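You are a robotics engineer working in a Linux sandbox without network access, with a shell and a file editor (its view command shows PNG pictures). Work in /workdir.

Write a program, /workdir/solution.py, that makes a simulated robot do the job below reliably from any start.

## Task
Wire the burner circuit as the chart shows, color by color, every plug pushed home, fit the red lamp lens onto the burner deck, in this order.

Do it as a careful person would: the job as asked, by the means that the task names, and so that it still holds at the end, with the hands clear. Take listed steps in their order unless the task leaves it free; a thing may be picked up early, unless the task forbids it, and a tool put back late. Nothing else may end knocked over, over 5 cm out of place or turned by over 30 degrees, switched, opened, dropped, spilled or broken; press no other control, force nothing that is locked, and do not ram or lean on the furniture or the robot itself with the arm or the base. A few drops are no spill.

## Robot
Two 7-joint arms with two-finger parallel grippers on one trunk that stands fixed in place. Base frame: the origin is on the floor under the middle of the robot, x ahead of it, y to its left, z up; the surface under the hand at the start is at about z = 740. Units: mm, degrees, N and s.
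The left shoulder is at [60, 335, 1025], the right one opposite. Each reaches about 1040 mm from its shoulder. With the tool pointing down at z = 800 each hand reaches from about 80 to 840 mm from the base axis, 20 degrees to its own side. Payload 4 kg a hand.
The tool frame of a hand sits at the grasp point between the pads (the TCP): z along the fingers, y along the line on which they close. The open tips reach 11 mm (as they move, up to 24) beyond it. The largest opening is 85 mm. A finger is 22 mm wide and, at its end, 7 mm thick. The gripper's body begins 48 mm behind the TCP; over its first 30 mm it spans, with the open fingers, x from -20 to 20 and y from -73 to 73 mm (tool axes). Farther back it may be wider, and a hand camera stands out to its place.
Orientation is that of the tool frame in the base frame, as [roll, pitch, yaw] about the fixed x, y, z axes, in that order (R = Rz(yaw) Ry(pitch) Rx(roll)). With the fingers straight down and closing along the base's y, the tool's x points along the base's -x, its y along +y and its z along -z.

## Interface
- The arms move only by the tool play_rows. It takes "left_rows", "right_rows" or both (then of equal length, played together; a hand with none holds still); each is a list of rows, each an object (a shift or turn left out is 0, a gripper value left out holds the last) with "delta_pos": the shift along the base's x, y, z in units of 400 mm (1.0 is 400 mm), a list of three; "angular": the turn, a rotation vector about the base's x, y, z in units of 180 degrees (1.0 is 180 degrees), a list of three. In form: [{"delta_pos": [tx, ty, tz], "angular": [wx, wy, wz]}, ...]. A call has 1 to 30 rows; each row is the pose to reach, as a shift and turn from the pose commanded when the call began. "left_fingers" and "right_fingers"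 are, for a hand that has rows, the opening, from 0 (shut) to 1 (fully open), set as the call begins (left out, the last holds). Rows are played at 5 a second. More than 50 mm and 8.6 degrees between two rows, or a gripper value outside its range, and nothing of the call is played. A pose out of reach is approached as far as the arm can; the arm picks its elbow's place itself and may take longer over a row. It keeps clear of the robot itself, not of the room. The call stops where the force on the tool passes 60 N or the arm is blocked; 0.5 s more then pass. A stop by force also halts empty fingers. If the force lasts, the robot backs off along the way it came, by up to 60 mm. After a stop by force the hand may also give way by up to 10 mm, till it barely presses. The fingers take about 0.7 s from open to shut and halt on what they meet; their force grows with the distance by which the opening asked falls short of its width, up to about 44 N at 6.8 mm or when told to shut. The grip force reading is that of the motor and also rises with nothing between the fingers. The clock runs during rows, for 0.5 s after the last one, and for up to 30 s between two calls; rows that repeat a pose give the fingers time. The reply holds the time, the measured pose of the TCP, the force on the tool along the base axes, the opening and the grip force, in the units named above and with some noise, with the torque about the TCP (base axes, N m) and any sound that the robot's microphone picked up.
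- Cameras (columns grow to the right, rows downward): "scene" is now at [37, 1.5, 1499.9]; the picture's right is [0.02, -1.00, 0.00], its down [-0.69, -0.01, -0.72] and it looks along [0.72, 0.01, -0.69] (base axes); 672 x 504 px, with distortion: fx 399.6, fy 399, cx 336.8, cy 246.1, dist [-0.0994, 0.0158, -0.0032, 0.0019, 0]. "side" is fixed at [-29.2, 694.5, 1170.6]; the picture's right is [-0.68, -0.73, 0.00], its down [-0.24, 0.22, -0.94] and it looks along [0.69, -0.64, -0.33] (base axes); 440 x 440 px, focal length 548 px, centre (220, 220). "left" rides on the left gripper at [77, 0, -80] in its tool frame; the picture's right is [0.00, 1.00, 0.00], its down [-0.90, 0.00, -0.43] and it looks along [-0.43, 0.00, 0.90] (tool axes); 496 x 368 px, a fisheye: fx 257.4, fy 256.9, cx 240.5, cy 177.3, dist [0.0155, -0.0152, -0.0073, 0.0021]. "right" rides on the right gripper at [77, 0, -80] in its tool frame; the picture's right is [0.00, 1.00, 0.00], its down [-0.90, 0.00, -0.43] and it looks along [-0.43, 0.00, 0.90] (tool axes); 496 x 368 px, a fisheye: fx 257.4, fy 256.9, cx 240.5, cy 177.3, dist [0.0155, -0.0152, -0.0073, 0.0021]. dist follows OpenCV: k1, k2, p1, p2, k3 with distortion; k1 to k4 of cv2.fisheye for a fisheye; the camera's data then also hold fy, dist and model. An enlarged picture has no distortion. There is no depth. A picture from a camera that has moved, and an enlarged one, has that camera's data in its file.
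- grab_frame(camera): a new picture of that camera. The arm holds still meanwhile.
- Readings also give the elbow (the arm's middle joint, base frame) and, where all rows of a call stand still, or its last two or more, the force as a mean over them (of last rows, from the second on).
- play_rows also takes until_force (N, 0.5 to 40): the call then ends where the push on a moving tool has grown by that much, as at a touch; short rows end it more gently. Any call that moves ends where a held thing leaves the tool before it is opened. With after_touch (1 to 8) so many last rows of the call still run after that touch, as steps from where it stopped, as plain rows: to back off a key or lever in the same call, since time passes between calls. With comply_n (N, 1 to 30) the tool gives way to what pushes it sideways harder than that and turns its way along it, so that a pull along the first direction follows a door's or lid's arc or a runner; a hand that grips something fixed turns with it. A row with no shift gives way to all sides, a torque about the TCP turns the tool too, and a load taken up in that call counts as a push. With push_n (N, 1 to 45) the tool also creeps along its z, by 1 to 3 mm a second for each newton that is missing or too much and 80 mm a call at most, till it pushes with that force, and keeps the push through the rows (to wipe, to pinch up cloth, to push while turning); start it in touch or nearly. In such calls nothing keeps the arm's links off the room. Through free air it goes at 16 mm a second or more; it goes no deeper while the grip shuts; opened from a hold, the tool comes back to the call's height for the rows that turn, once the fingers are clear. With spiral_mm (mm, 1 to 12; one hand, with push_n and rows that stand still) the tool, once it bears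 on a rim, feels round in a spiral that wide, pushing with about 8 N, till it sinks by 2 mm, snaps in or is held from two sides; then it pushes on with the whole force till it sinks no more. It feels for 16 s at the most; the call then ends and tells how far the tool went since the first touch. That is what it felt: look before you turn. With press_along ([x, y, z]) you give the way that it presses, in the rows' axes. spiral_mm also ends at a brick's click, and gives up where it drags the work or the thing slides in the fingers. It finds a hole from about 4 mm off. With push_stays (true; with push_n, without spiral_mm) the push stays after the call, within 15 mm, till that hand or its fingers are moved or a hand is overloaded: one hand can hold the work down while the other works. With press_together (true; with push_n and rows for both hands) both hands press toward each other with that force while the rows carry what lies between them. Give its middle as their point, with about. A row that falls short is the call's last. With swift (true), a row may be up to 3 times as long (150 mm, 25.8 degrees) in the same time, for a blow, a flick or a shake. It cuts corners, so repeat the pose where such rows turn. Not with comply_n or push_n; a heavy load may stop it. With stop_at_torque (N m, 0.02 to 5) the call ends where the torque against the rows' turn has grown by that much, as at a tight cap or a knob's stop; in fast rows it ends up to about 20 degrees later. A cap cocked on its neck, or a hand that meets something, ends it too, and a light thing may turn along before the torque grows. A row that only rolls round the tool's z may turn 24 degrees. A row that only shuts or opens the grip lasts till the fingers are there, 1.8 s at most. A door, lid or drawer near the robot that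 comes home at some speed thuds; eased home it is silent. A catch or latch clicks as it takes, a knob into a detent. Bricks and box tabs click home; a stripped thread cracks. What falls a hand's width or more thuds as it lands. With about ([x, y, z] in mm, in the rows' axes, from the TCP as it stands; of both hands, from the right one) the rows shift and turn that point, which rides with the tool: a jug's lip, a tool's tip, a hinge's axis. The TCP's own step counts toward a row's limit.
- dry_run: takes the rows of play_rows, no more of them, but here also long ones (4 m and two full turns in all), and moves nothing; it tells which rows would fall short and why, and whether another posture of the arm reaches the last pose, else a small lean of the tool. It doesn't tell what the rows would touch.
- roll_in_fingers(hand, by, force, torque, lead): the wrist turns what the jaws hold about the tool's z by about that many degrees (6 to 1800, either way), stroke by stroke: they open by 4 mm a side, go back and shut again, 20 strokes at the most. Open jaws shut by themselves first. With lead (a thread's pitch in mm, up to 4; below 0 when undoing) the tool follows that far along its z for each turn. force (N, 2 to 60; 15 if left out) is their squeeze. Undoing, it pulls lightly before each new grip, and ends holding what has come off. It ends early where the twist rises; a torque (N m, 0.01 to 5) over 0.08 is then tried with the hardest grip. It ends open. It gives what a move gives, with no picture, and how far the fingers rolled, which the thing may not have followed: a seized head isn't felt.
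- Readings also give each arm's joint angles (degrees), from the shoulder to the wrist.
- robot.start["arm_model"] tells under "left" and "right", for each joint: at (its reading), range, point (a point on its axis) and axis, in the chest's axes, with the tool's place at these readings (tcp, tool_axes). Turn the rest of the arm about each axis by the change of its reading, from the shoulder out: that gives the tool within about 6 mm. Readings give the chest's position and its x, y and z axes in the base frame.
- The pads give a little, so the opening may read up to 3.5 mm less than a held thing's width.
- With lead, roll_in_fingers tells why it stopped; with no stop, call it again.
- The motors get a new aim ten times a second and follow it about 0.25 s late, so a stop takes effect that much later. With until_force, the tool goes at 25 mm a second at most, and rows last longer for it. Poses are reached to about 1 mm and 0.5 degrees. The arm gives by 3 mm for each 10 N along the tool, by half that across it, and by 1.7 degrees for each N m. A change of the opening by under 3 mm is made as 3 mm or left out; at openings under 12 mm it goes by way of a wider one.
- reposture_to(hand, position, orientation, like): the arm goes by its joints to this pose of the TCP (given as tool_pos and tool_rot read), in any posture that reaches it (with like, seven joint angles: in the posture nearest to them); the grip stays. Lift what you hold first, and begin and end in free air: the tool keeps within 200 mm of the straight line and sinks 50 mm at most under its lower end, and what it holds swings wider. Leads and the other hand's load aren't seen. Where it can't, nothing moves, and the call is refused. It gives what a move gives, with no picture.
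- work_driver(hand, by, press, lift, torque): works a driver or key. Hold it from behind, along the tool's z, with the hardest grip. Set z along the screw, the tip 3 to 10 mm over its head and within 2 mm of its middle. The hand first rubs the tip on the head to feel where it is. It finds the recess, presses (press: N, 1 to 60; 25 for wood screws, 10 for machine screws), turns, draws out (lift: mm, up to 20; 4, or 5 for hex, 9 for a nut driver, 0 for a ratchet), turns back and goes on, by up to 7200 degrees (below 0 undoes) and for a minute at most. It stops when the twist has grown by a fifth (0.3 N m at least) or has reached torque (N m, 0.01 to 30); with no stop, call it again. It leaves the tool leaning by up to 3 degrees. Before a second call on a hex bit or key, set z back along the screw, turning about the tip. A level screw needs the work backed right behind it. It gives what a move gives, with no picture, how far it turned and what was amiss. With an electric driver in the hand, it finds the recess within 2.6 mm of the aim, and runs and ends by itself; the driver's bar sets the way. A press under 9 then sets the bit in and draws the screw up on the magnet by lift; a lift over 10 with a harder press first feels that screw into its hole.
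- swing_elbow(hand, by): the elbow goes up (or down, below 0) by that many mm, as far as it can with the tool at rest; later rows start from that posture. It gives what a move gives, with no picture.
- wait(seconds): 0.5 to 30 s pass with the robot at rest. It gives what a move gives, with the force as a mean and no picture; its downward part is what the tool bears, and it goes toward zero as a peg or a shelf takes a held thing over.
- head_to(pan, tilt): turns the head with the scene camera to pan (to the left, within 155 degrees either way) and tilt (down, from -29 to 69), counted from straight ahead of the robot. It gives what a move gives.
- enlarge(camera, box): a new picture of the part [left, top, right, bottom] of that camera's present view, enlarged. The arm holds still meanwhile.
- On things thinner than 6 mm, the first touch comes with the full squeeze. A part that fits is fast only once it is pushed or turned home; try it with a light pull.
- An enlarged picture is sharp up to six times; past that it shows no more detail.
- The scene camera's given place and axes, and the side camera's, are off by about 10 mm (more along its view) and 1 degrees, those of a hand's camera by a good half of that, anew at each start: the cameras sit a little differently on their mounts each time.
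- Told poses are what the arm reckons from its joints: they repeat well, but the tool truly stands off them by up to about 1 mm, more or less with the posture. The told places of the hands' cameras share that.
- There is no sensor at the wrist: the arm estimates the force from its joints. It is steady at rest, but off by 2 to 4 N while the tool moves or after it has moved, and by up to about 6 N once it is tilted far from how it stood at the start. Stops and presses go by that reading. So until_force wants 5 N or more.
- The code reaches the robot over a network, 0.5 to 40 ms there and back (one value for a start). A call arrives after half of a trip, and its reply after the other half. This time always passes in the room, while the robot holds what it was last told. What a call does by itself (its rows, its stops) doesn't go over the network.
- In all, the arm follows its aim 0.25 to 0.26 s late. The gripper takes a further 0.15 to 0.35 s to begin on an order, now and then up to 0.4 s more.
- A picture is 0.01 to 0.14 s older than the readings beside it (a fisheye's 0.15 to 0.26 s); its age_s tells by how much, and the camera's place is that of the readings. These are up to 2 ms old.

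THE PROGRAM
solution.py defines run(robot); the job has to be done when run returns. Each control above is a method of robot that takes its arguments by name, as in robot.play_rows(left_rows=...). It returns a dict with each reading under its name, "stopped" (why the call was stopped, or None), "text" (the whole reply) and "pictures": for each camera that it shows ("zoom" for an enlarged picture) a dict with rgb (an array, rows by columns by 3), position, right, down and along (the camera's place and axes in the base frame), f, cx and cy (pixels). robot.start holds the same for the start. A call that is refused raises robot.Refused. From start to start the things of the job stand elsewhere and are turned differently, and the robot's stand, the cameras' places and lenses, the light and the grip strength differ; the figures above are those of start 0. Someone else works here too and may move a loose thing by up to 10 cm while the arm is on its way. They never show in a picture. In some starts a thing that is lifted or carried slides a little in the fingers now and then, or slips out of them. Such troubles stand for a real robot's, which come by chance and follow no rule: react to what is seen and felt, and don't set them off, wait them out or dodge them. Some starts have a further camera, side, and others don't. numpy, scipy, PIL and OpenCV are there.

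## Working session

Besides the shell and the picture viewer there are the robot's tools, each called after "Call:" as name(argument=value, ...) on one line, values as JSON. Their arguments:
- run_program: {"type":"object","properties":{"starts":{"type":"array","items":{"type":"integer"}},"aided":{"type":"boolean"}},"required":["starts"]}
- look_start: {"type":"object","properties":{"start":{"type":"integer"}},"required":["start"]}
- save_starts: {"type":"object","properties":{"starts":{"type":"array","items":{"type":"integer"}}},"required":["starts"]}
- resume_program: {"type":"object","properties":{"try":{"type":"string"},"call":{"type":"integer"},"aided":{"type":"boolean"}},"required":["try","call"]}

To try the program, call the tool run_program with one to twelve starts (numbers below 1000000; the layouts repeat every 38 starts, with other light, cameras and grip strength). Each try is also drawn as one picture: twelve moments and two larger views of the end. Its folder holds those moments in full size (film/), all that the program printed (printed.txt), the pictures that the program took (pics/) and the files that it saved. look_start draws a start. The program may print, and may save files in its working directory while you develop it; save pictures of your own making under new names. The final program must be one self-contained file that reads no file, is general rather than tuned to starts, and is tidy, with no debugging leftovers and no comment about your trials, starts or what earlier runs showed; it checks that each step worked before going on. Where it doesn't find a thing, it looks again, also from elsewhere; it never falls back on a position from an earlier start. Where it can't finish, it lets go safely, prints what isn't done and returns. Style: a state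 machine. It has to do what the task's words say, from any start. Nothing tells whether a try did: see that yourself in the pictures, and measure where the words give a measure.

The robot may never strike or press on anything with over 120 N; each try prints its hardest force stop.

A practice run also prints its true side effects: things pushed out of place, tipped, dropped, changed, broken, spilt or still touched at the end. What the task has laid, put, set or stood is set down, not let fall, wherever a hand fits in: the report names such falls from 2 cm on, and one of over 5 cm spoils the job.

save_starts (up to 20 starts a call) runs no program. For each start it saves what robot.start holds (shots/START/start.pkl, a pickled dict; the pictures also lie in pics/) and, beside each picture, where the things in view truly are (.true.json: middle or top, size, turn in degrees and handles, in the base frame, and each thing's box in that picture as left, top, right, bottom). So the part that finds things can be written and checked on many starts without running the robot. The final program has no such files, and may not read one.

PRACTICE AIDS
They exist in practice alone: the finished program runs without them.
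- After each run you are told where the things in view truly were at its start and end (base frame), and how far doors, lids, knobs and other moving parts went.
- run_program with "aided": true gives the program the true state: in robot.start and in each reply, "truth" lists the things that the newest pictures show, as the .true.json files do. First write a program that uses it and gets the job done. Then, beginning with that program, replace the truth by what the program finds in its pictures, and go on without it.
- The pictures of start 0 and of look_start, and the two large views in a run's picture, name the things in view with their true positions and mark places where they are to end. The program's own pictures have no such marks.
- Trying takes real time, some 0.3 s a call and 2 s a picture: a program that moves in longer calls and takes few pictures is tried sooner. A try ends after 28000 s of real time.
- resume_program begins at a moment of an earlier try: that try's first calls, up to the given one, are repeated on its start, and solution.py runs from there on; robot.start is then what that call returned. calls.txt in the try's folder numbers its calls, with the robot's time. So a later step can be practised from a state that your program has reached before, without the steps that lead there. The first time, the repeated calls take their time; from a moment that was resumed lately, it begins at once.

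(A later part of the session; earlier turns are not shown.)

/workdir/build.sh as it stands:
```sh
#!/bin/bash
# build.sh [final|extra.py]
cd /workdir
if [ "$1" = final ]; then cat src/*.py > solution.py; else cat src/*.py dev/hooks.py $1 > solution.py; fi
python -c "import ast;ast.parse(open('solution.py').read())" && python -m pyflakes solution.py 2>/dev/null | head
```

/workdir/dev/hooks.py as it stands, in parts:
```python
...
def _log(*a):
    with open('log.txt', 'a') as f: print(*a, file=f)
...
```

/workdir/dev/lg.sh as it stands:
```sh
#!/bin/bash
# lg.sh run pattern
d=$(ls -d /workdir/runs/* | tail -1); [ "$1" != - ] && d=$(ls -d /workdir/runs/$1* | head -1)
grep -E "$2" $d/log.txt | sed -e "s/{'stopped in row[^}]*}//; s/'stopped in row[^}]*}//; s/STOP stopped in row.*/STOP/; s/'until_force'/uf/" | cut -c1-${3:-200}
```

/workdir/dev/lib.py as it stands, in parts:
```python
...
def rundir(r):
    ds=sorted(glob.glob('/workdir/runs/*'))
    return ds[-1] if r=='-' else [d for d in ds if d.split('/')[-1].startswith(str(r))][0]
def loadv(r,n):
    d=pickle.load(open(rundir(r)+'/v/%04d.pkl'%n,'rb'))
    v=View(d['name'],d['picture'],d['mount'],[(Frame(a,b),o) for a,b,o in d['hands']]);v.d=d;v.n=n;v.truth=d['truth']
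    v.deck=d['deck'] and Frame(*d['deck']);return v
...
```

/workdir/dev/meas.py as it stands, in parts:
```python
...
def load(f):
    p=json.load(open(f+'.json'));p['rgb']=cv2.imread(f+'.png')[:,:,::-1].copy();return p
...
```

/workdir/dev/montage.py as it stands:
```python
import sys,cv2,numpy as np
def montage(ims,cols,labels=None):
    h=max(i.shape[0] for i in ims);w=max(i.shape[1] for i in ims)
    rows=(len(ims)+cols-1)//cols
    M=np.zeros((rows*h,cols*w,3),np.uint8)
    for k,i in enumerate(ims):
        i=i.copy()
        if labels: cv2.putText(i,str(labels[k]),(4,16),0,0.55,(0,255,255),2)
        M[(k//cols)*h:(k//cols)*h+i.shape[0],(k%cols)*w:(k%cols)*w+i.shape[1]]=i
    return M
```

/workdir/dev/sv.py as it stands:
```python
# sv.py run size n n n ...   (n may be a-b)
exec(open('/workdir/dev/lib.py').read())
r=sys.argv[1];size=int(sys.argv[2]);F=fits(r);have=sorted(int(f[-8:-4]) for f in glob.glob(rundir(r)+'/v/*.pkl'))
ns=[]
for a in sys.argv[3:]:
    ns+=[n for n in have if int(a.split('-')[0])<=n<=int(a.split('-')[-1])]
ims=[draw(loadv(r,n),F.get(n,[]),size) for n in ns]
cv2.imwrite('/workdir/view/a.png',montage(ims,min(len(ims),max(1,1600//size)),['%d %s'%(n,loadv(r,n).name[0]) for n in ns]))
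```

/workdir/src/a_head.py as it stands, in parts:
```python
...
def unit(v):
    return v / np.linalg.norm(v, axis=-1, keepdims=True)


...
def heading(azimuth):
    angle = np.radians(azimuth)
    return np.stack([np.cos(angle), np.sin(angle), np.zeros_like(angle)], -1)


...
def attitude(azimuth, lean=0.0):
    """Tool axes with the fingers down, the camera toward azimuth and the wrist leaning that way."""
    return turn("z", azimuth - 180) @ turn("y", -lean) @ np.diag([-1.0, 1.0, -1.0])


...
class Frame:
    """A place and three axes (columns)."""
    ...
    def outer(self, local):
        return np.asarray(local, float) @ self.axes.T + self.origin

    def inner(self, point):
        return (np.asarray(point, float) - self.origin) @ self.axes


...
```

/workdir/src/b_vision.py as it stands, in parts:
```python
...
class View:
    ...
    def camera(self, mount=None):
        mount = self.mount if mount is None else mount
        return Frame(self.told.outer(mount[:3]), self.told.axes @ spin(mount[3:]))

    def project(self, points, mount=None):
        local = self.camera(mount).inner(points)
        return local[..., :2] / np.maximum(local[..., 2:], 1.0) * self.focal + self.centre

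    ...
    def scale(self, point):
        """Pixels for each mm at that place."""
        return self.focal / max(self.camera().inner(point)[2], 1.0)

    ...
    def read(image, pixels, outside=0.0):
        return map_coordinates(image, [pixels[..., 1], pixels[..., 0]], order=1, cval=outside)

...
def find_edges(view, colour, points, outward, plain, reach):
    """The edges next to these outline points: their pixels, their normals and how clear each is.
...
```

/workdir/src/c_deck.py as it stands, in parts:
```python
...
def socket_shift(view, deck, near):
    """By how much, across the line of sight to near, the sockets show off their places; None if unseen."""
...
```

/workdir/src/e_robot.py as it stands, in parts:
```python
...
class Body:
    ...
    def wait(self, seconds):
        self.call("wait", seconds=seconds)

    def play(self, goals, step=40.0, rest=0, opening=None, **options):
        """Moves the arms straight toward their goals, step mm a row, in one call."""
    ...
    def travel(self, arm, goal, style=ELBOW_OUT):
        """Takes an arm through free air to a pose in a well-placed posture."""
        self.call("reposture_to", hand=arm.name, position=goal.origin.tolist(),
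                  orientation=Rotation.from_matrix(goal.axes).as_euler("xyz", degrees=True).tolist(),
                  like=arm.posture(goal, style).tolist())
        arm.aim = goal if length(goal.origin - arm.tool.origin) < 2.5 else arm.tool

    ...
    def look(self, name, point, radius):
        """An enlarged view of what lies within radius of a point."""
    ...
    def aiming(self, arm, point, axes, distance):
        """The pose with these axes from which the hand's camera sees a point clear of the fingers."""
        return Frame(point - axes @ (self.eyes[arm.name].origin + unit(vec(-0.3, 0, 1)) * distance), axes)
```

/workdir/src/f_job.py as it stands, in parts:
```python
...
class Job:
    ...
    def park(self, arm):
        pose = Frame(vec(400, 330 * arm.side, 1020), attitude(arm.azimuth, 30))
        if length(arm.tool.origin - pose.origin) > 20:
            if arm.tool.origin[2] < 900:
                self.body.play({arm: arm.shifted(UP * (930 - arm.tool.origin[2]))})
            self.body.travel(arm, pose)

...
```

View /workdir/view/a.png

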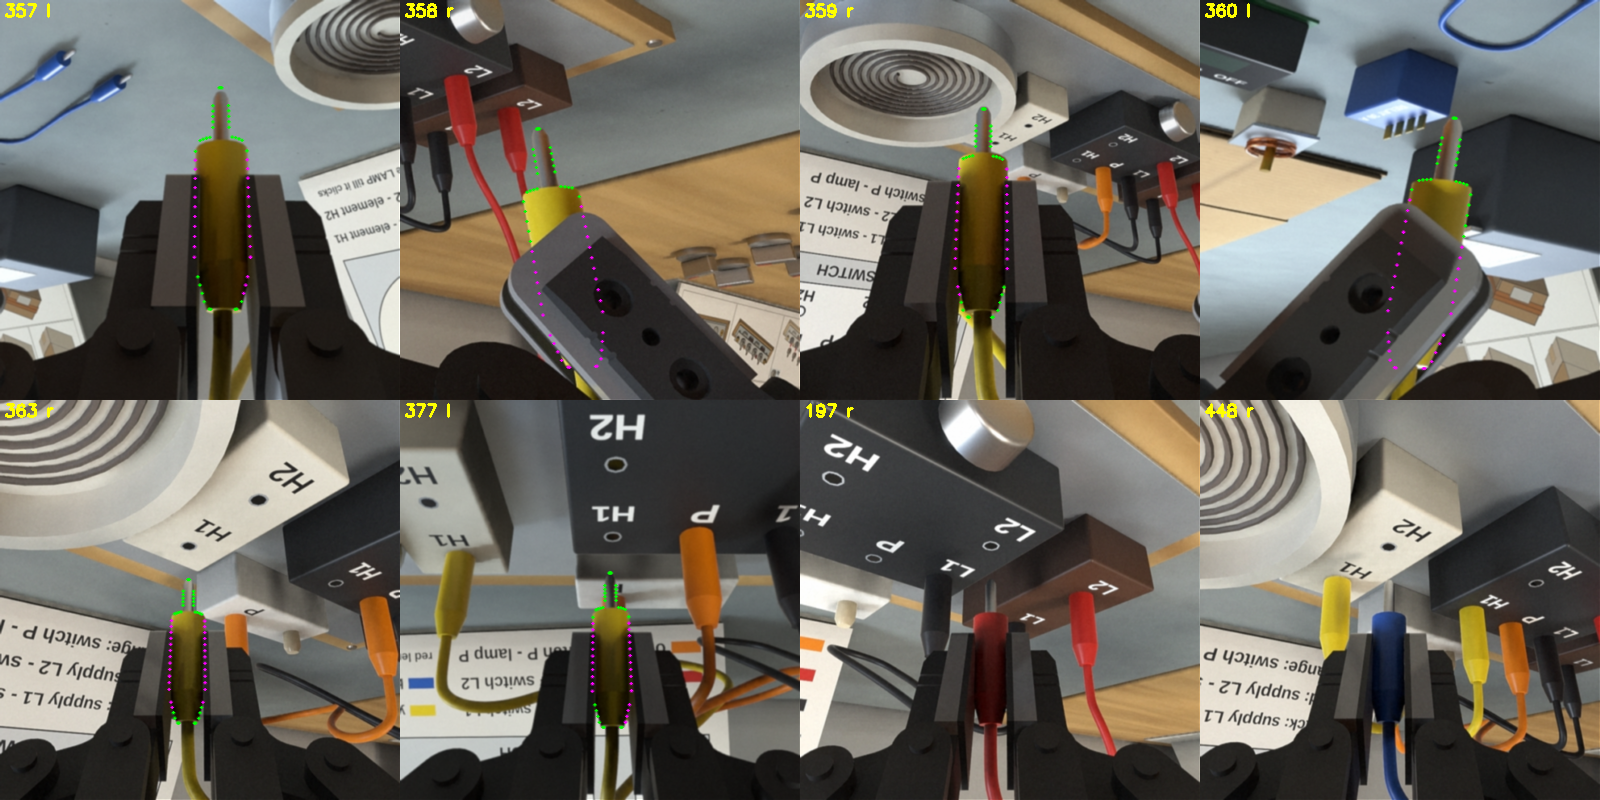

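```bash
cd /workdir && grep -n "snap" -A3 runs/014_start0/log.txt | sed "s/{'stops so far[^}]*}//; s/REL\[[^]]*\]//" | cut -c1-120 | grep -v "^--"
```

```text
99:  #103 132s play L[666.4 150.1 806.9] F[-6.  4. 34.] w10.8  {'push_n': 34} {'heard': 'snap'} 
100-  #104 134s play L[666.4 150.2 806.9] F[ 1. -1. -1.] w20.3    
101-  #105 136s play L[599.8 196.7 823.7] F[-1. -2. -1.] w20.3   
102-  #106 137s play L[600.  196.8 940. ] F[-0. -2. -1.] w20.3   
113:  #115 151s play R[640.5  74.8 812.8] F[-6. -6. 18.] w10.4  {'push_n': 18} {'heard': 'snap'} 
114-  #116 153s play R[640.5  74.8 812.8] F[-2. -1. -1.] w20.0    
115-  #117 155s play R[580.1  23.8 839.6] F[-0.  1. -3.] w20.0   
116-  #118 157s play R[579.9  24.  939.5] F[-1. -1. -2.] w20.0   
191:  #188 243s play L[620.3 150.1 808.3] F[-7.  3. 33.] w10.4  {'push_n': 34} {'heard': 'snap'} 
192-  #189 246s play L[620.3 150.2 808.3] F[ 0. -2. -1.] w20.0    
193-  #190 248s play L[554.7 197.  828.6] F[ 1. -3.  1.] w20.0   
194-  #191 249s play L[555.1 197.1 940.4] F[-0. -3. -1.] w20.0   
216:  #209 271s play R[604.7  72.7 813.6] F[-2. -0. 11.] w10.4  {'push_n': 18} {'heard': 'snap'} 
217-  #210 273s play R[604.7  72.7 812.8] F[-1.  1. -3.] w20.0    
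218-  #211 275s play R[542.6  20.2 841.8] F[-2.  2. -4.] w20.0   
219-  #212 276s play R[542.6  20.4 940. ] F[-1.  1. -2.] w20.0   
295:  #283 361s play R[699.2  20.6 807.9] F[-7. -4. 18.] w10.4  {'push_n': 18} {'heard': 'snap'} 
296-  #284 363s play R[699.1  20.5 807.9] F[-1.  2. -2.] w20.0    
297-  #285 364s play R[637.6 -29.9 833.2] F[-0.  1. -3.] w20.0   
298-  #286 366s play R[638.3 -29.7 940.4] F[ 0. -1. -3.] w20.0   
309:  #295 379s play L[639.3  51.3 813.6] F[-3.  3. 17.] w10.8  {'push_n': 18} {'heard': 'snap'} 
310-  #296 381s play L[639.3  50.8 813.5] F[ 0. -1. -1.] w20.0    
311-  #297 383s play L[562.9  37.8 843.9] F[2. 0. 0.] w20.3   
312-  #298 384s play L[562.6  37.7 940.5] F[-2.  0. -1.] w20.3   
387:  #368 476s play R[661.6 -39.1 805.8] F[-10.  -5.  33.] w10.4  {'push_n': 34} {'heard': 'snap'} 
388-  #369 478s play R[661.5 -39.1 805.8] F[-1.  1. -2.] w20.0    
389-  #370 480s play R[646.2 -47.2 809. ] F[-2. -0. -2.] w20.0   STOP stopped in row 5 (right hand): the force on the to
390-  #371 481s play R[645.2 -46.6 938.7] F[ 0. -0. -2.] w20.0   
401:  #380 494s play L[638.8  24.8 812.3] F[-6.  5. 18.] w10.4  {'push_n': 18} {'heard': 'snap', 'stops so far': '1, the
402-  #381 496s play L[638.7  24.8 812.3] F[ 1.  0. -1.] w20.0    
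403-  #382 498s play L[558.9  24.6 840.5] F[-1. -3. -3.] w20.0   
404-  #383 499s play L[559.   25.3 940.1] F[ 0. -1. -2.] w20.0   
488:  #461 592s play R[627.9 -39.1 807.7] F[-7. -3. 25.] w10.8  {'push_n': 26} {'heard': 'snap', 'stops so far': '1, the
489-  #462 595s play R[627.9 -39.1 807.8] F[-1.  1. -2.] w20.3    
490-  #463 596s play R[566.7 -90.3 829.1] F[ 0.  1. -2.] w20.3   
491-  #464 598s play R[567.  -89.9 939.3] F[-0. -0. -2.] w20.3   
503:  #474 613s play L[605.   25.9 813.7] F[-5.  4. 17.] w10.1  {'push_n': 18} {'heard': 'snap', 'stops so far': '1, the
504-  #475 615s play L[605.   25.9 813.7] F[ 0.  1. -2.] w20.0    
505-  #476 617s play L[526.   33.1 841.9] F[ 1. -1.  0.] w20.0   
506-  #477 618s play L[526.   33.4 940.4] F[ 1. -1.  0.] w20.0   
```

```bash
cd /workdir && cat > solution.py <<'E'
import numpy as np
def run(robot):
    def go(tag,d,n=1,rest=0,**k):
        rows=[{"delta_pos":(np.array(d,float)*min(1,(i+1)/n)/400).tolist()} for i in range(n+rest)]
        r=robot.play_rows(right_rows=rows,**k)
        print(tag,r["right_tool_pos"],r["right_ft_force"],r["right_grip_width"],r["stopped"]); return r
    r=robot.start; p=np.array(r["right_tool_pos"])
    r=go("down",np.array([450,-300,770])-p,8,2,right_fingers=0)
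    P=dict(press_along=[0,0,-1])
    def back(r): return go("  back",np.array([450,-300,770])-r["right_tool_pos"],1,2,right_fingers=0)
    print("A: push, noop, up5, up20")
    go("push",[0,0,0],1,9,push_n=7,**P); r=go("push",[0,0,0],1,9,push_n=34,**P)
    print(r["text"])
    go("noop",[0,0,0],1,2); go("up5",[0,0,5],1,2); r=go("up20",[0,0,20],1,2); r=go("up20",[0,0,20],1,2); r=back(r)
    print("B: push, open, up5, up20")
    go("push",[0,0,0],1,9,push_n=7,**P); go("push",[0,0,0],1,9,push_n=34,**P)
    r=go("open",[0,0,0],1,2,right_fingers=0.24); print(r["text"]); go("up5",[0,0,5],1,2); r=go("up20",[0,0,20],1,2); r=go("up20",[0,0,20],1,2); r=back(r)
    print("C: push, wait, up5, up20")
    go("push",[0,0,0],1,9,push_n=7,**P); go("push",[0,0,0],1,9,push_n=34,**P)
    r=robot.wait(seconds=1); print("wait",r["right_tool_pos"],r["right_ft_force"]); go("up5",[0,0,5],1,2); r=go("up20",[0,0,20],1,2);r=go("up20",[0,0,20],1,2); r=back(r)
    print("D: push, push 2, up5, up20")
    go("push",[0,0,0],1,9,push_n=7,**P); go("push",[0,0,0],1,9,push_n=34,**P)
    go("push2",[0,0,0],1,9,push_n=2,**P); go("up5",[0,0,5],1,2); r=go("up20",[0,0,20],1,2);r=go("up20",[0,0,20],1,2)
E
```

```text
(no output)
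```

Call:
run_program(starts=[0], aided=true)

```text
start 0: the program ran to its end; ended at 47 s after 28 calls; force stops 0; side effects: none; picture: runs/016_start0/film.png
truly, at the start (base frame, mm): black wire middle [826.0, 325.0, 743.0]; black bullet plug middle [778.0, 247.0, 745.0], turned 157.0 degrees; black bullet plug middle [820.0, 234.0, 745.0], turned -13.0 degrees; red wire middle [657.0, 303.0, 743.0]; red bullet plug middle [639.0, 214.0, 745.0], turned 179.0 degrees; red bullet plug middle [683.0, 216.0, 745.0], turned 12.0 degrees; orange wire middle [504.0, 259.0, 743.0]; orange bullet plug middle [437.0, 197.0, 745.0], turned -26.0 degrees; orange bullet plug middle [474.0, 173.0, 745.0], turned -30.0 degrees; yellow wire middle [729.0, -335.0, 743.0]; yellow bullet plug middle [690.0, -252.0, 745.0], turned 15.0 degrees; yellow bullet plug middle [733.0, -243.0, 745.0], turned 15.0 degrees; blue wire middle [611.0, -397.0, 743.0]; blue bullet plug middle [578.0, -312.0, 745.0], turned 171.0 degrees; blue bullet plug middle [621.0, -307.0, 745.0], turned 19.0 degrees; burner deck middle [648.0, -5.0, 764.0], turned -90.0 degrees
truly, at the end (base frame, mm): black wire middle [826.0, 325.0, 743.0]; black bullet plug middle [778.0, 247.0, 745.0], turned 157.0 degrees; black bullet plug middle [820.0, 234.0, 745.0], turned -13.0 degrees; red wire middle [657.0, 303.0, 743.0]; red bullet plug middle [639.0, 214.0, 745.0], turned 179.0 degrees; red bullet plug middle [683.0, 216.0, 745.0], turned 12.0 degrees; orange wire middle [504.0, 259.0, 743.0]; orange bullet plug middle [437.0, 197.0, 745.0], turned -26.0 degrees; orange bullet plug middle [474.0, 173.0, 745.0], turned -30.0 degrees; yellow wire middle [729.0, -335.0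, 743.0]; yellow bullet plug middle [690.0, -252.0, 745.0], turned 15.0 degrees; yellow bullet plug middle [733.0, -243.0, 745.0], turned 15.0 degrees; blue wire middle [611.0, -397.0, 743.0]; blue bullet plug middle [578.0, -312.0, 745.0], turned 171.0 degrees; blue bullet plug middle [621.0, -307.0, 745.0], turned 19.0 degrees; burner deck middle [648.0, -5.0, 764.0], turned -90.0 degrees
]
right joints allow a turn about the tool's z of: [360.0, -60.0]
chest position: [-0.6, 0.2, 1024.8]
chest axes: [[1.0, 0.0, 0.0006], [0.0, 1.0, -0.0003], [-0.0006, 0.0003, 1.0]]
head pan, tilt: [0.9, 44.0]
noop [449.9, -299.4, 763.7] [-5.8, -0.4, 34.1] 0.0 None
up5 [449.9, -299.4, 763.7] [-3.7, -0.1, 22.7] 0.0 None
up20 [449.2, -299.2, 775.0] [0.2, 0.7, -1.3] 0.0 None
up20 [449.5, -299.8, 795.1] [0.7, 1.4, -2.3] 0.0 None
  back [449.6, -299.4, 769.5] [1.4, 1.8, -1.9] 0.0 None
B: push, open, up5, up20
push [450.1, -299.6, 763.9] [-0.4, 1.4, 7.0] 0.0 None
push [450.1, -299.6, 763.8] [-5.5, 0.2, 33.2] 0.0 None
open [450.2, -299.0, 764.4] [1.5, 3.1, -2.3] 20.0 None
clock: 20.5
left_tool_pos: [430.3, 160.0, 1102.1]
left_tool_rot: [180.0, -0.1, 180.0]
left_ft_force: [1.2, 0.1, 0.2]
left_mean force: [1.24, 0.08, 0.19]
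left_moment: [-0.19, 0.14, -0.04]
left_grip_width: 85.1
left_finger_force: 0.0
left_joint angles: [1.0, 15.6, -31.9, 80.4, 8.1, 86.3, 147.5]
left_elbow: [170.1, 334.1, 1431.1]
right_tool_pos: [450.2, -299.0, 764.4]
right_tool_rot: [-179.7, 0.1, -179.9]
right_ft_force: [1.5, 3.1, -2.3]
right_mean force: [1.41, 2.53, -2.29]
right_moment: [-0.33, 0.12, 0.07]
right_grip_width: 20.0
right_finger_force: 0.3
right_joint angles: [-19.7, 44.0, -35.5, 116.1, 45.8, 34.7, 132.4]
right_elbow: [330.0, -434.0, 1330.1]
right joints allow a turn about the tool's z of: [360.0, -60.0]
chest position: [0.1, 0.1, 1024.7]
chest axes: [[1.0, 0.0, 0.0], [0.0, 1.0, 0.0], [0.0, 0.0, 1.0]]
head pan, tilt: [0.9, 44.0]
up5 [450.2, -299.2, 764.2] [-1.8, 3.3, 20.8] 20.3 None
up20 [449.8, -299.7, 773.6] [1.0, 0.8, -2.8] 20.0 None
up20 [449.7, -299.8, 793.4] [0.6, 1.5, -3.1] 20.0 None
  back [450.1, -299.9, 769.9] [1.5, 1.2, -2.4] 0.0 None
C: push, wait, up5, up20
push [450.6, -300.6, 763.8] [0.2, 1.1, 7.5] 0.0 None
push [450.6, -300.5, 763.7] [-4.8, -0.2, 33.5] 0.0 None
wait [450.6, -300.5, 763.7] [-4.8, -0.1, 33.7]
up5 [450.6, -300.6, 763.7] [-3.3, 0.4, 24.1] 0.0 None
up20 [449.7, -300.0, 773.5] [1.4, 1.7, -2.9] 0.0 None
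up20 [450.0, -300.2, 793.4] [0.4, 0.9, -2.4] 0.0 None
  back [449.3, -299.9, 769.7] [0.3, 1.0, -0.7] 0.0 None
D: push, push 2, up5, up20
push [449.8, -299.7, 764.0] [-1.0, -0.2, 6.2] 0.0 None
push [449.7, -299.6, 763.9] [-6.8, -1.7, 34.6] 0.0 None
push2 [449.8, -299.7, 764.0] [-0.2, 0.1, 1.5] 0.0 None
up5 [449.4, -299.8, 767.8] [0.5, 0.6, -1.7] 0.0 None
up20 [449.9, -299.6, 788.0] [2.0, 0.7, -0.5] 0.0 None
up20 [449.6, -299.7, 807.6] [2.2, -0.4, -0.6] 0.0 None
```

```bash
cd /workdir && python - <<'E'
import json,glob
for s in (0,1,8,14):
  d=json.load(open(glob.glob('shots/%d/pics/*scene*.true.json'%s)[0]))
  for t in d['things']:
    if s==0 and 'plug' not in t['name'] and 'wire' not in t['name'] or 'lens' in t['name']: print(s,t)
E
ls runs/00[3-9]*/ | head -50; ls view
```

```text
0 {'name': 'burner deck', 'centre': [648.0, -5.0, 764.0], 'size': [390.0, 190.0, 48.0], 'yaw': -90.0, 'tilt': 0, 'foot_top_z': [740.0, 788.0], 'box': [258, 259, 431, 329]}
runs/003_start0/:
calls.txt
film
film.png
pics
printed.txt
solution.py

runs/004_start0/:
cal.pkl
calls.txt
film
film.png
pics
printed.txt
solution.py

runs/005_start0/:
calls.txt
film
film.png
pics
printed.txt
solution.py

runs/006_start0/:
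calls.txt
film
film.png
log.txt
pics
printed.txt
solution.py

runs/007_start0/:
calls.txt
film
film.png
log.txt
pics
printed.txt
solution.py

runs/008_start0/:
calls.txt
film
film.png
log.txt
pics
printed.txt
a.png
m0.png
m1.png
m2.png
```

```bash
cd /workdir && python - <<'E'
exec(open('dev/lib.py').read())
have=sorted(int(f[-8:-4]) for f in glob.glob(rundir('014')+'/v/*.pkl'))[:12]
ims=[];lab=[]
D=loadv('014',363).deck
M={}
for n in (363,377): v=loadv('014',n); M[v.name]=v.mount
for n in have[2:12]:
    v=loadv('014',n); v.mount=M[v.name]
    p=D.outer((55,68,44)); c=v.project(p); r=28*v.scale(p); k=300/(2*r);o=c-r
    I=cv2.warpAffine(v.rgb[:,:,::-1].astype(np.uint8),np.array([[k,0,-o[0]*k],[0,k,-o[1]*k]]),(300,300),flags=cv2.INTER_CUBIC)
    ims.append(I);lab.append('%d %s %.1f'%(n,v.name[0],v.scale(p)))
cv2.imwrite('view/a.png',montage(ims,5,lab))
E
```

```text
(no output)
```

View /workdir/view/a.png

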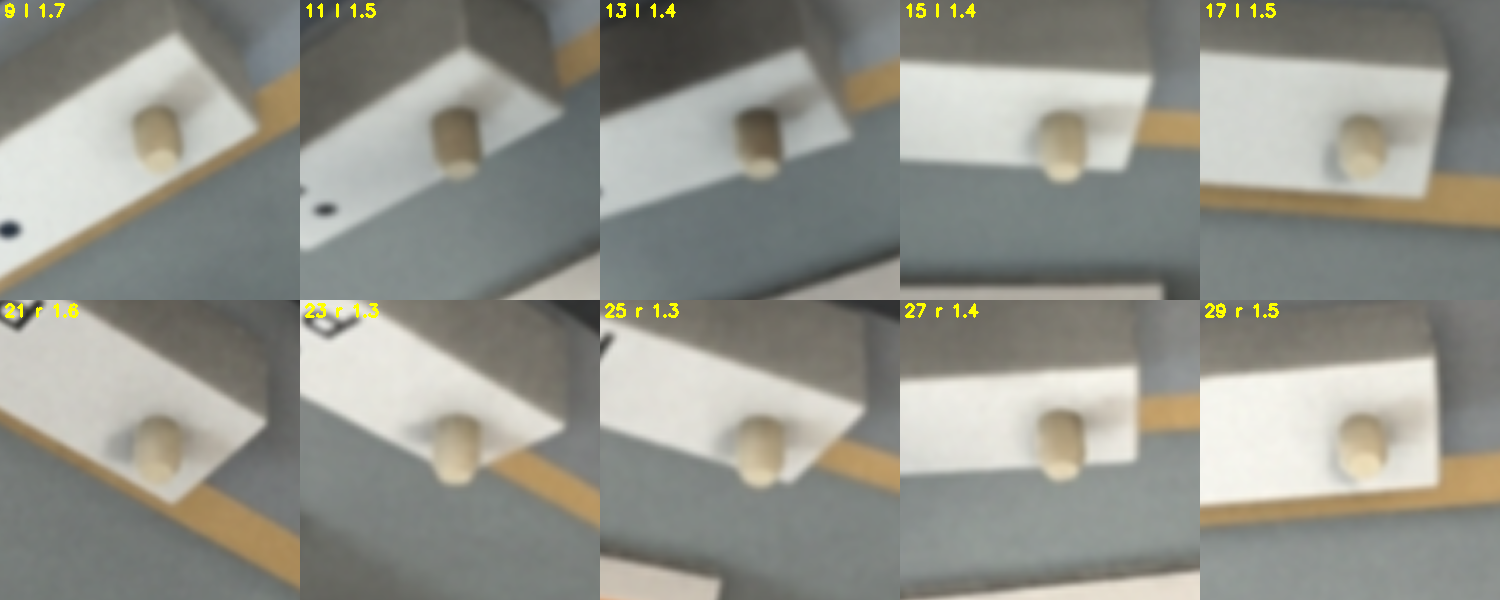

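```bash
cd /workdir && cat > dev/t3.py <<'E'

def _test(self):
    body = self.body
    _log('DECK', self.deck.origin, {k: v.round(3).tolist() for k, v in body.mounts.items()})
    lamp = self.deck.outer((55, 69, 44))
    for arm in body.arms:
        for i, (swing, lean, d) in enumerate(((0, 5, 150), (0, 35, 135), (45, 45, 150))):
            pose = body.aiming(arm, lamp, attitude(arm.azimuth + swing * arm.side, lean), d)
            pose = Frame(pose.origin + UP * max(0, 830 - pose.origin[2]), pose.axes)
            if i == 0: body.travel(arm, Frame(pose.origin + UP * 50, pose.axes))
            body.play({arm: pose}, rest=2, opening=85)
            body.look(arm.name, lamp, 25)
        self.park(arm)
    lens = vec(438, -186, 748); arm = body.right
    for i, (az, lean, d) in enumerate(((220, 0, 170), (220, -20, 150), (180, 20, 150), (270, 30, 150), (270, 45, 190))):
        pose = body.aiming(arm, lens, attitude(az, lean), d)
        pose = Frame(pose.origin + UP * max(0, 790 - pose.origin[2]), pose.axes)
        if i == 0: body.travel(arm, Frame(pose.origin + UP * 50, pose.axes))
        body.play({arm: pose}, rest=2, opening=85)
        v = body.look(arm.name, lens, 25)
        _log([t for t in v.truth if 'lens' in t['name']])
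    return None
Job.find_wire = _test
E
./build.sh dev/t3.py
```

```text
(no output)
```

Call:
run_program(starts=[0], aided=true)

```text
start 0: the program ran to its end; ended at 238 s after 110 calls; force stops 0; side effects: none; picture: runs/017_start0/film.png
truly, at the start (base frame, mm): black wire middle [826.0, 325.0, 743.0]; black bullet plug middle [778.0, 247.0, 745.0], turned 157.0 degrees; black bullet plug middle [820.0, 234.0, 745.0], turned -13.0 degrees; red wire middle [657.0, 303.0, 743.0]; red bullet plug middle [639.0, 214.0, 745.0], turned 179.0 degrees; red bullet plug middle [683.0, 216.0, 745.0], turned 12.0 degrees; orange wire middle [504.0, 259.0, 743.0]; orange bullet plug middle [437.0, 197.0, 745.0], turned -26.0 degrees; orange bullet plug middle [474.0, 173.0, 745.0], turned -30.0 degrees; yellow wire middle [729.0, -335.0, 743.0]; yellow bullet plug middle [690.0, -252.0, 745.0], turned 15.0 degrees; yellow bullet plug middle [733.0, -243.0, 745.0], turned 15.0 degrees; blue wire middle [611.0, -397.0, 743.0]; blue bullet plug middle [578.0, -312.0, 745.0], turned 171.0 degrees; blue bullet plug middle [621.0, -307.0, 745.0], turned 19.0 degrees; burner deck middle [648.0, -5.0, 764.0], turned -90.0 degrees
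truly, at the end (base frame, mm): black wire middle [826.0, 325.0, 743.0]; black bullet plug middle [778.0, 247.0, 745.0], turned 157.0 degrees; black bullet plug middle [820.0, 234.0, 745.0], turned -13.0 degrees; red wire middle [657.0, 303.0, 743.0]; red bullet plug middle [639.0, 214.0, 745.0], turned 179.0 degrees; red bullet plug middle [683.0, 216.0, 745.0], turned 12.0 degrees; orange wire middle [504.0, 259.0, 743.0]; orange bullet plug middle [437.0, 197.0, 745.0], turned -26.0 degrees; orange bullet plug middle [474.0, 173.0, 745.0], turned -30.0 degrees; yellow wire middle [729.0, -335.0, 743.0]; yellow bullet plug middle [690.0, -252.0, 745.0], turned 15.0 degrees; yellow bullet plug middle [733.0, -243.0, 745.0], turned 15.0 degrees; blue wire middle [611.0, -397.0, 743.0]; blue bullet plug middle [578.0, -312.0, 745.0], turned 171.0 degrees; blue bullet plug middle [621.0, -307.0, 745.0], turned 19.0 degrees; burner deck middle [648.0, -5.0, 764.0], turned -90.0 degrees
reposture_to was refused: it found no way there; nothing moved
reposture_to was refused: it found no way there; nothing moved
reposture_to was refused: it found no way there; nothing moved
reposture_to was refused: it found no way there; nothing moved
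reposture_to was refused: it found no way there; nothing moved
reposture_to was refused: it found no way there; nothing moved
reposture_to was refused: it found no way there; nothing moved
reposture_to was refused: it found no way there; nothing moved
```

```bash
cd /workdir && head -70 runs/017_start0/log.txt | tail -42 | cut -c1-200; ls runs/017_start0/v | tr '\n' ' '
```

```text
  #39 71s repo L[ 399.5  329.9 1020.5] F[ 2. -1. -1.] w85.1 q[ -65   74 -137  123   63   90  149]   
  #40 REFUSED reposture_to was refused: it found no way there; nothing moved
== recover black after #40
DECK [648.3  -5.1 739.9] {'scene': [-3.399, 0.367, 1.994, -0.403, -0.095, -1.215], 'left': [-2.599, -0.565, 2.556, 0.114, -0.625, 0.085], 'right': [4.493, -2.354, -5.837, 0.36, -0.132, 0.4]}
  #41 81s repo L[725.2  45.4 899.5] F[ 2.  0. -1.] w85.1 q[ 29  67  40  24 141 -90  26]   
  #42 83s play L[724.9  45.3 849.8] F[ 1. -1.  0.] w85.1   
  #44 85s play L[706.   61.5 845.9] F[ 0. -1. -2.] w85.1   
  #46 87s play L[682.9  61.4 852.4] F[ 1. -0. -0.] w85.1   
  #48 88s play L[681.9  62.  929.6] F[-2. -2. -2.] w85.1   
  #49 95s repo L[ 399.5  330.3 1019.9] F[ 1.  0. -2.] w85.1 q[ -65   74 -137  123   63   91  149]   
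  #50 REFUSED reposture_to was refused: it found no way there; nothing moved
== recover black after #50
DECK [648.3  -5.1 739.9] {'scene': [-3.399, 0.367, 1.994, -0.403, -0.095, -1.215], 'left': [-2.599, -0.565, 2.556, 0.114, -0.625, 0.085], 'right': [4.493, -2.354, -5.837, 0.36, -0.132, 0.4]}
  #51 105s repo L[725.5  45.7 899.7] F[ 0. -1.  1.] w85.1 q[ 29  67  40  23 141 -90  26]   
  #52 107s play L[725.1  45.  849.9] F[-0. -1. -0.] w85.1   
  #54 109s play L[705.7  61.3 846.7] F[ 0.  1. -1.] w85.1   
  #56 111s play L[683.   61.8 852.2] F[-1. -0. -1.] w85.1   
  #58 112s play L[682.4  62.  930.5] F[-1. -1. -1.] w85.1   
  #59 118s repo L[ 400.4  330.  1020. ] F[ 1.  0. -1.] w85.1 q[ -65   74 -137  123   64   90  149]   
  #60 REFUSED reposture_to was refused: it found no way there; nothing moved
== recover black after #60
DECK [648.3  -5.1 739.9] {'scene': [-3.399, 0.367, 1.994, -0.403, -0.095, -1.215], 'left': [-2.599, -0.565, 2.556, 0.114, -0.625, 0.085], 'right': [4.493, -2.354, -5.837, 0.36, -0.132, 0.4]}
  #61 129s repo L[725.3  45.3 899.3] F[-0. -0. -2.] w85.1 q[ 29  67  39  23 142 -90  25]   
  #62 130s play L[725.1  44.9 849.7] F[-0. -2. -2.] w85.1   
  #64 132s play L[706.1  60.9 846.1] F[ 0. -0. -0.] w85.1   
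  #66 134s play L[683.3  61.9 853.1] F[-2.  0. -1.] w85.1   
  #68 135s play L[682.2  62.  930.1] F[-4. -1. -0.] w85.1   
  #69 142s repo L[ 399.5  330.6 1020.1] F[ 0.  0. -2.] w85.1 q[ -65   74 -137  123   64   91  149]   
  #70 REFUSED reposture_to was refused: it found no way there; nothing moved
== recover black after #70
DECK [648.3  -5.1 739.9] {'scene': [-3.399, 0.367, 1.994, -0.403, -0.095, -1.215], 'left': [-2.599, -0.565, 2.556, 0.114, -0.625, 0.085], 'right': [4.493, -2.354, -5.837, 0.36, -0.132, 0.4]}
  #71 154s repo L[724.7  44.9 899.8] F[ 0. -3. -1.] w85.1 q[ 29  67  40  24 141 -90  26]   
  #72 155s play L[725.2  45.3 849.2] F[-1. -1. -0.] w85.1   
  #74 157s play L[706.1  61.3 846.1] F[ 1. -0.  0.] w85.1   
  #76 159s play L[683.1  62.1 853. ] F[-1. -0. -1.] w85.1   
  #78 160s play L[683.   61.9 928.8] F[-1. -0. -1.] w85.1   
  #79 168s repo L[ 400.2  330.3 1020.2] F[ 0. -1. -2.] w85.1 q[ -66   74 -137  123   63   90  149]   
  #80 REFUSED reposture_to was refused: it found no way there; nothing moved
== recover black after #80
DECK [648.3  -5.1 739.9] {'scene': [-3.399, 0.367, 1.994, -0.403, -0.095, -1.215], 'left': [-2.599, -0.565, 2.556, 0.114, -0.625, 0.085], 'right': [4.493, -2.354, -5.837, 0.36, -0.132, 0.4]}
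  #81 178s repo L[725.6  45.2 900.2] F[ 0. -2.  1.] w85.1 q[ 29  67  42  22 140 -91  25]   
  #82 179s play L[724.8  45.  849.2] F[-2.  1. -0.] w85.1   
0005.pkl 0006.pkl 0009.pkl 0011.pkl 0013.pkl 0015.pkl 0017.pkl 0021.pkl 0023.pkl 0025.pkl 0027.pkl 0029.pkl 0033.pkl 0035.pkl 0037.pkl 0043.pkl 0045.pkl 0047.pkl 0053.pkl 0055.pkl 0057.pkl 0063.pkl 0065.pkl 0067.pkl 0073.pkl 0075.pkl 0077.pkl 0083.pkl 0085.pkl 0087.pkl 0093.pkl 0095.pkl 0097.pkl 0103.pkl 0105.pkl 0107.pkl 
```

```bash
cd /workdir && sed -i 's/^            pose = Frame(pose.origin + UP \* max(0, 830 - pose.origin\[2\]), pose.axes)/            pose = arm.eased(pose, lamp, 680); pose = Frame(pose.origin + UP * max(0, 830 - pose.origin[2]), pose.axes)/' dev/t3.py && ./build.sh dev/t3.py
```

```text
(no output)
```

Call:
run_program(starts=[0], aided=true)

```text
start 0: the program ran to its end; ended at 91 s after 59 calls; force stops 0; side effects: none; picture: runs/018_start0/film.png
truly, at the start (base frame, mm): black wire middle [826.0, 325.0, 743.0]; black bullet plug middle [778.0, 247.0, 745.0], turned 157.0 degrees; black bullet plug middle [820.0, 234.0, 745.0], turned -13.0 degrees; red wire middle [657.0, 303.0, 743.0]; red bullet plug middle [639.0, 214.0, 745.0], turned 179.0 degrees; red bullet plug middle [683.0, 216.0, 745.0], turned 12.0 degrees; orange wire middle [504.0, 259.0, 743.0]; orange bullet plug middle [437.0, 197.0, 745.0], turned -26.0 degrees; orange bullet plug middle [474.0, 173.0, 745.0], turned -30.0 degrees; yellow wire middle [729.0, -335.0, 743.0]; yellow bullet plug middle [690.0, -252.0, 745.0], turned 15.0 degrees; yellow bullet plug middle [733.0, -243.0, 745.0], turned 15.0 degrees; blue wire middle [611.0, -397.0, 743.0]; blue bullet plug middle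 [578.0, -312.0, 745.0], turned 171.0 degrees; blue bullet plug middle [621.0, -307.0, 745.0], turned 19.0 degrees; burner deck middle [648.0, -5.0, 764.0], turned -90.0 degrees
truly, at the end (base frame, mm): black wire middle [826.0, 325.0, 743.0]; black bullet plug middle [778.0, 247.0, 745.0], turned 157.0 degrees; black bullet plug middle [820.0, 234.0, 745.0], turned -13.0 degrees; red wire middle [657.0, 303.0, 743.0]; red bullet plug middle [639.0, 214.0, 745.0], turned 179.0 degrees; red bullet plug middle [683.0, 216.0, 745.0], turned 12.0 degrees; orange wire middle [504.0, 259.0, 743.0]; orange bullet plug middle [437.0, 197.0, 745.0], turned -26.0 degrees; orange bullet plug middle [474.0, 173.0, 745.0], turned -30.0 degrees; yellow wire middle [729.0, -335.0, 743.0]; yellow bullet plug middle [690.0, -252.0, 745.0], turned 15.0 degrees; yellow bullet plug middle [733.0, -243.0, 745.0], turned 15.0 degrees; blue wire middle [611.0, -397.0, 743.0]; blue bullet plug middle [578.0, -312.0, 745.0], turned 171.0 degrees; blue bullet plug middle [621.0, -307.0, 745.0], turned 19.0 degrees; burner deck middle [648.0, -5.0, 764.0], turned -90.0 degrees
```

```bash
cd /workdir && dev/lg.sh - "DECK|lens|REFUSED" 300; python dev/sv.py - 266 30-80
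```

```text
DECK [648.   -5.1 739.2] {'scene': [-2.564, 0.933, 2.348, -0.406, -0.139, -1.284], 'left': [-2.925, -1.201, 2.743, 0.105, -0.571, 0.049], 'right': [4.493, -3.047, -5.792, 0.388, -0.071, 0.343]}
```

View /workdir/view/a.png

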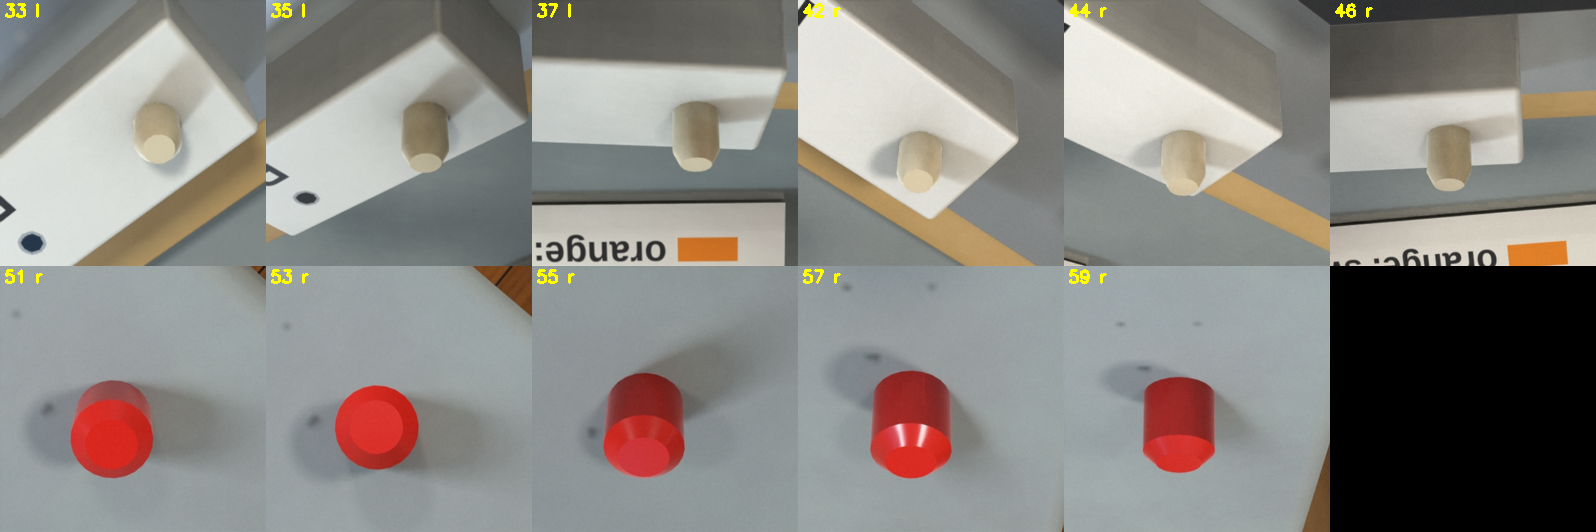

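```bash
cd /workdir && cat > dev/fitl.py <<'E'
exec(open('/workdir/dev/lib.py').read())
from scipy.spatial import ConvexHull
def outline(base, rings, eye, n=60):
    sight=unit(base+UP*6-eye); B=np.linalg.svd(sight[None])[2][1:]
    mid=base+UP*rings[-1][0]/2
    P=np.concatenate([base+UP*h+r*heading(np.arange(0,360,5.0)) for h,r in rings])
    flat=(P-eye)/((P-eye)@sight)[:,None]*((mid-eye)@sight)+eye-mid
    eq=ConvexHull(flat@B.T).equations
    u=heading(np.arange(0,360,360/n))[:,:2]
    t=-eq[:,2]/np.maximum(u@eq[:,:2].T,1e-9); i=t.argmin(1)
    return mid+(u*t.min(1)[:,None])@B, eq[i,:2]@B
def fit(views,colour,x0,plain,fixz=None):
    x=np.array(x0,float)
    def geo(x): return x[:3],[(0,x[3]),(x[4],x[3]),(x[5],x[6])]
    for reach in (1.5,1,0.6,0.4,0.3,0.3):
        E=[find_edges(v,colour,*outline(*geo(x),v.camera().origin),np.full(60,plain),reach) for v in views]
        def res(y):
            out=[]
            for k,(v,e) in enumerate(zip(views,E)):
                s=y[7+3*k:10+3*k]
                m=np.sum((v.project(outline(*geo(y),v.camera().origin)[0]+s)-e[0])*e[1],1)/v.scale(y[:3])
                out+= [e[2]*m/np.sqrt(1+(m/0.15)**2)/0.1, s/0.15]
            if fixz: out.append([(y[2]-fixz)/0.02])
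            return np.concatenate(out)
        r=least_squares(res,np.r_[x[:7],np.zeros(3*len(views))]);x=r.x
    return x
D=loadv('018',33).deck
V=[loadv('018',n) for n in (33,35,37,42,44,46)]
for v in V:
    s=socket_shift(v,D,D.outer(SOCKETS['lamp P'])); print(s)
x=fit(V,'wood',[*D.outer((55,69,38)),4.5,8,11,3],True); print('post',D.inner(x[:3]),x[3:7],x[7:].reshape(-1,3))
ims=[]
def dr(v,x,k):
    I=cv2.resize(v.rgb[:,:,::-1].astype(np.uint8),None,fx=266/v.rgb.shape[1],fy=266/v.rgb.shape[1]);f=266/v.rgb.shape[1]
    for u in v.project(outline(x[:3]+x[7+3*k:10+3*k],[(0,x[3]),(x[4],x[3]),(x[5],x[6])],v.camera().origin)[0]): cv2.circle(I,(int(u[0]*f*8),int(u[1]*f*8)),6,(0,255,0),-1,cv2.LINE_AA,3)
    return I
ims+=[dr(v,x,k) for k,v in enumerate(V)]
V=[loadv('018',n) for n in (51,53,55,57,59)]
x=fit(V,'red',[438,-186,740,7.5,13,16,4.5],False); print('lens',x[:3],x[3:7],x[7:].reshape(-1,3))
ims+=[dr(v,x,k) for k,v in enumerate(V)]
cv2.imwrite('view/a.png',montage(ims,6,['']*11))
E
python dev/fitl.py; python - <<'E'
import cv2
I=cv2.imread('/workdir/runs/014_start0/film.png');print(I.shape)
E
```

```text
[-0.46 -0.08 -0.14]
[ 0.17 -0.35  0.61]
None
None
None
None
post [54.48 70.15 38.35] [ 4.47  7.85 10.94  2.98] [[-0.09 -0.07  0.01]
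 [ 0.11 -0.13  0.17]
 [ 0.12  0.33  0.21]
 [-0.09 -0.05 -0.07]
 [ 0.02 -0.26 -0.19]
 [-0.08  0.19 -0.14]]
lens [ 438.37 -186.14  739.22] [ 7.99 14.05 17.05  4.99] [[-0.08 -0.17  0.1 ]
 [-0.11 -0.11  0.21]
 [ 0.24  0.2   0.1 ]
 [-0.08 -0.03 -0.12]
 [-0.02  0.07 -0.33]]
(1000, 1280, 3)
```

View /workdir/view/a.png

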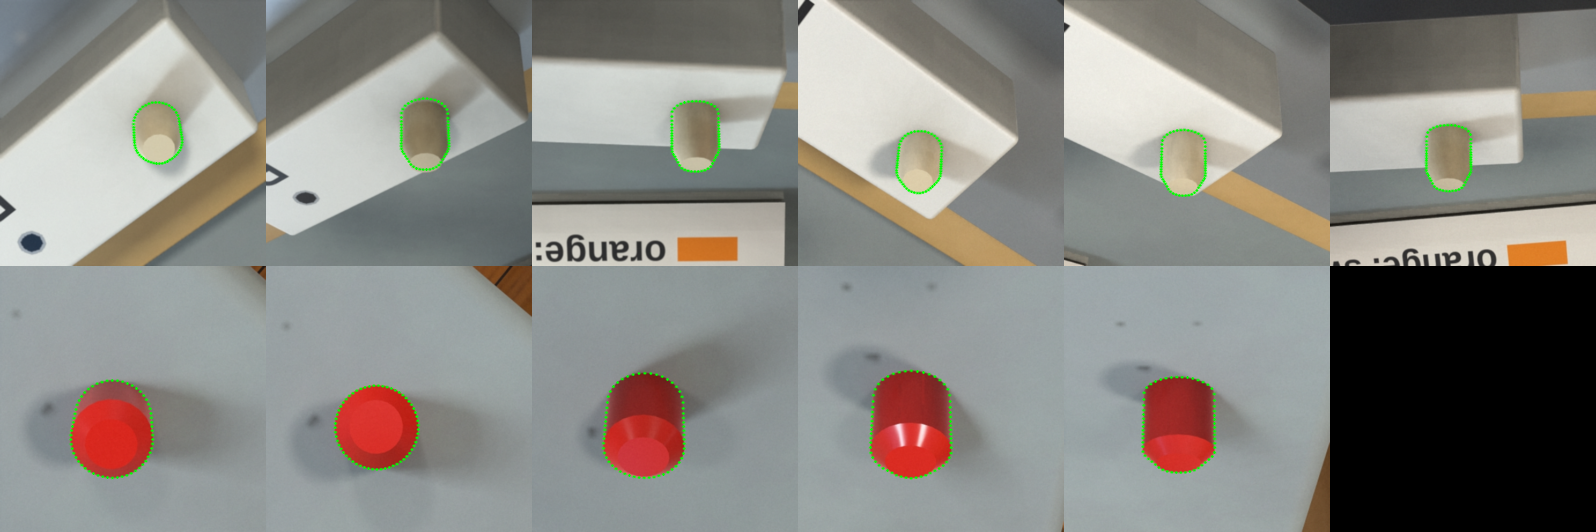

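```bash
cd /workdir && python - <<'E'
import cv2,numpy as np
I=cv2.imread('/workdir/runs/014_start0/film.png')
J=I[520:1000]
K=cv2.imread('/workdir/runs/014_start0/film/11_621s.png');print(K.shape)
cv2.imwrite('view/a.png',J)
E
```

```text
(400, 640, 3)
```

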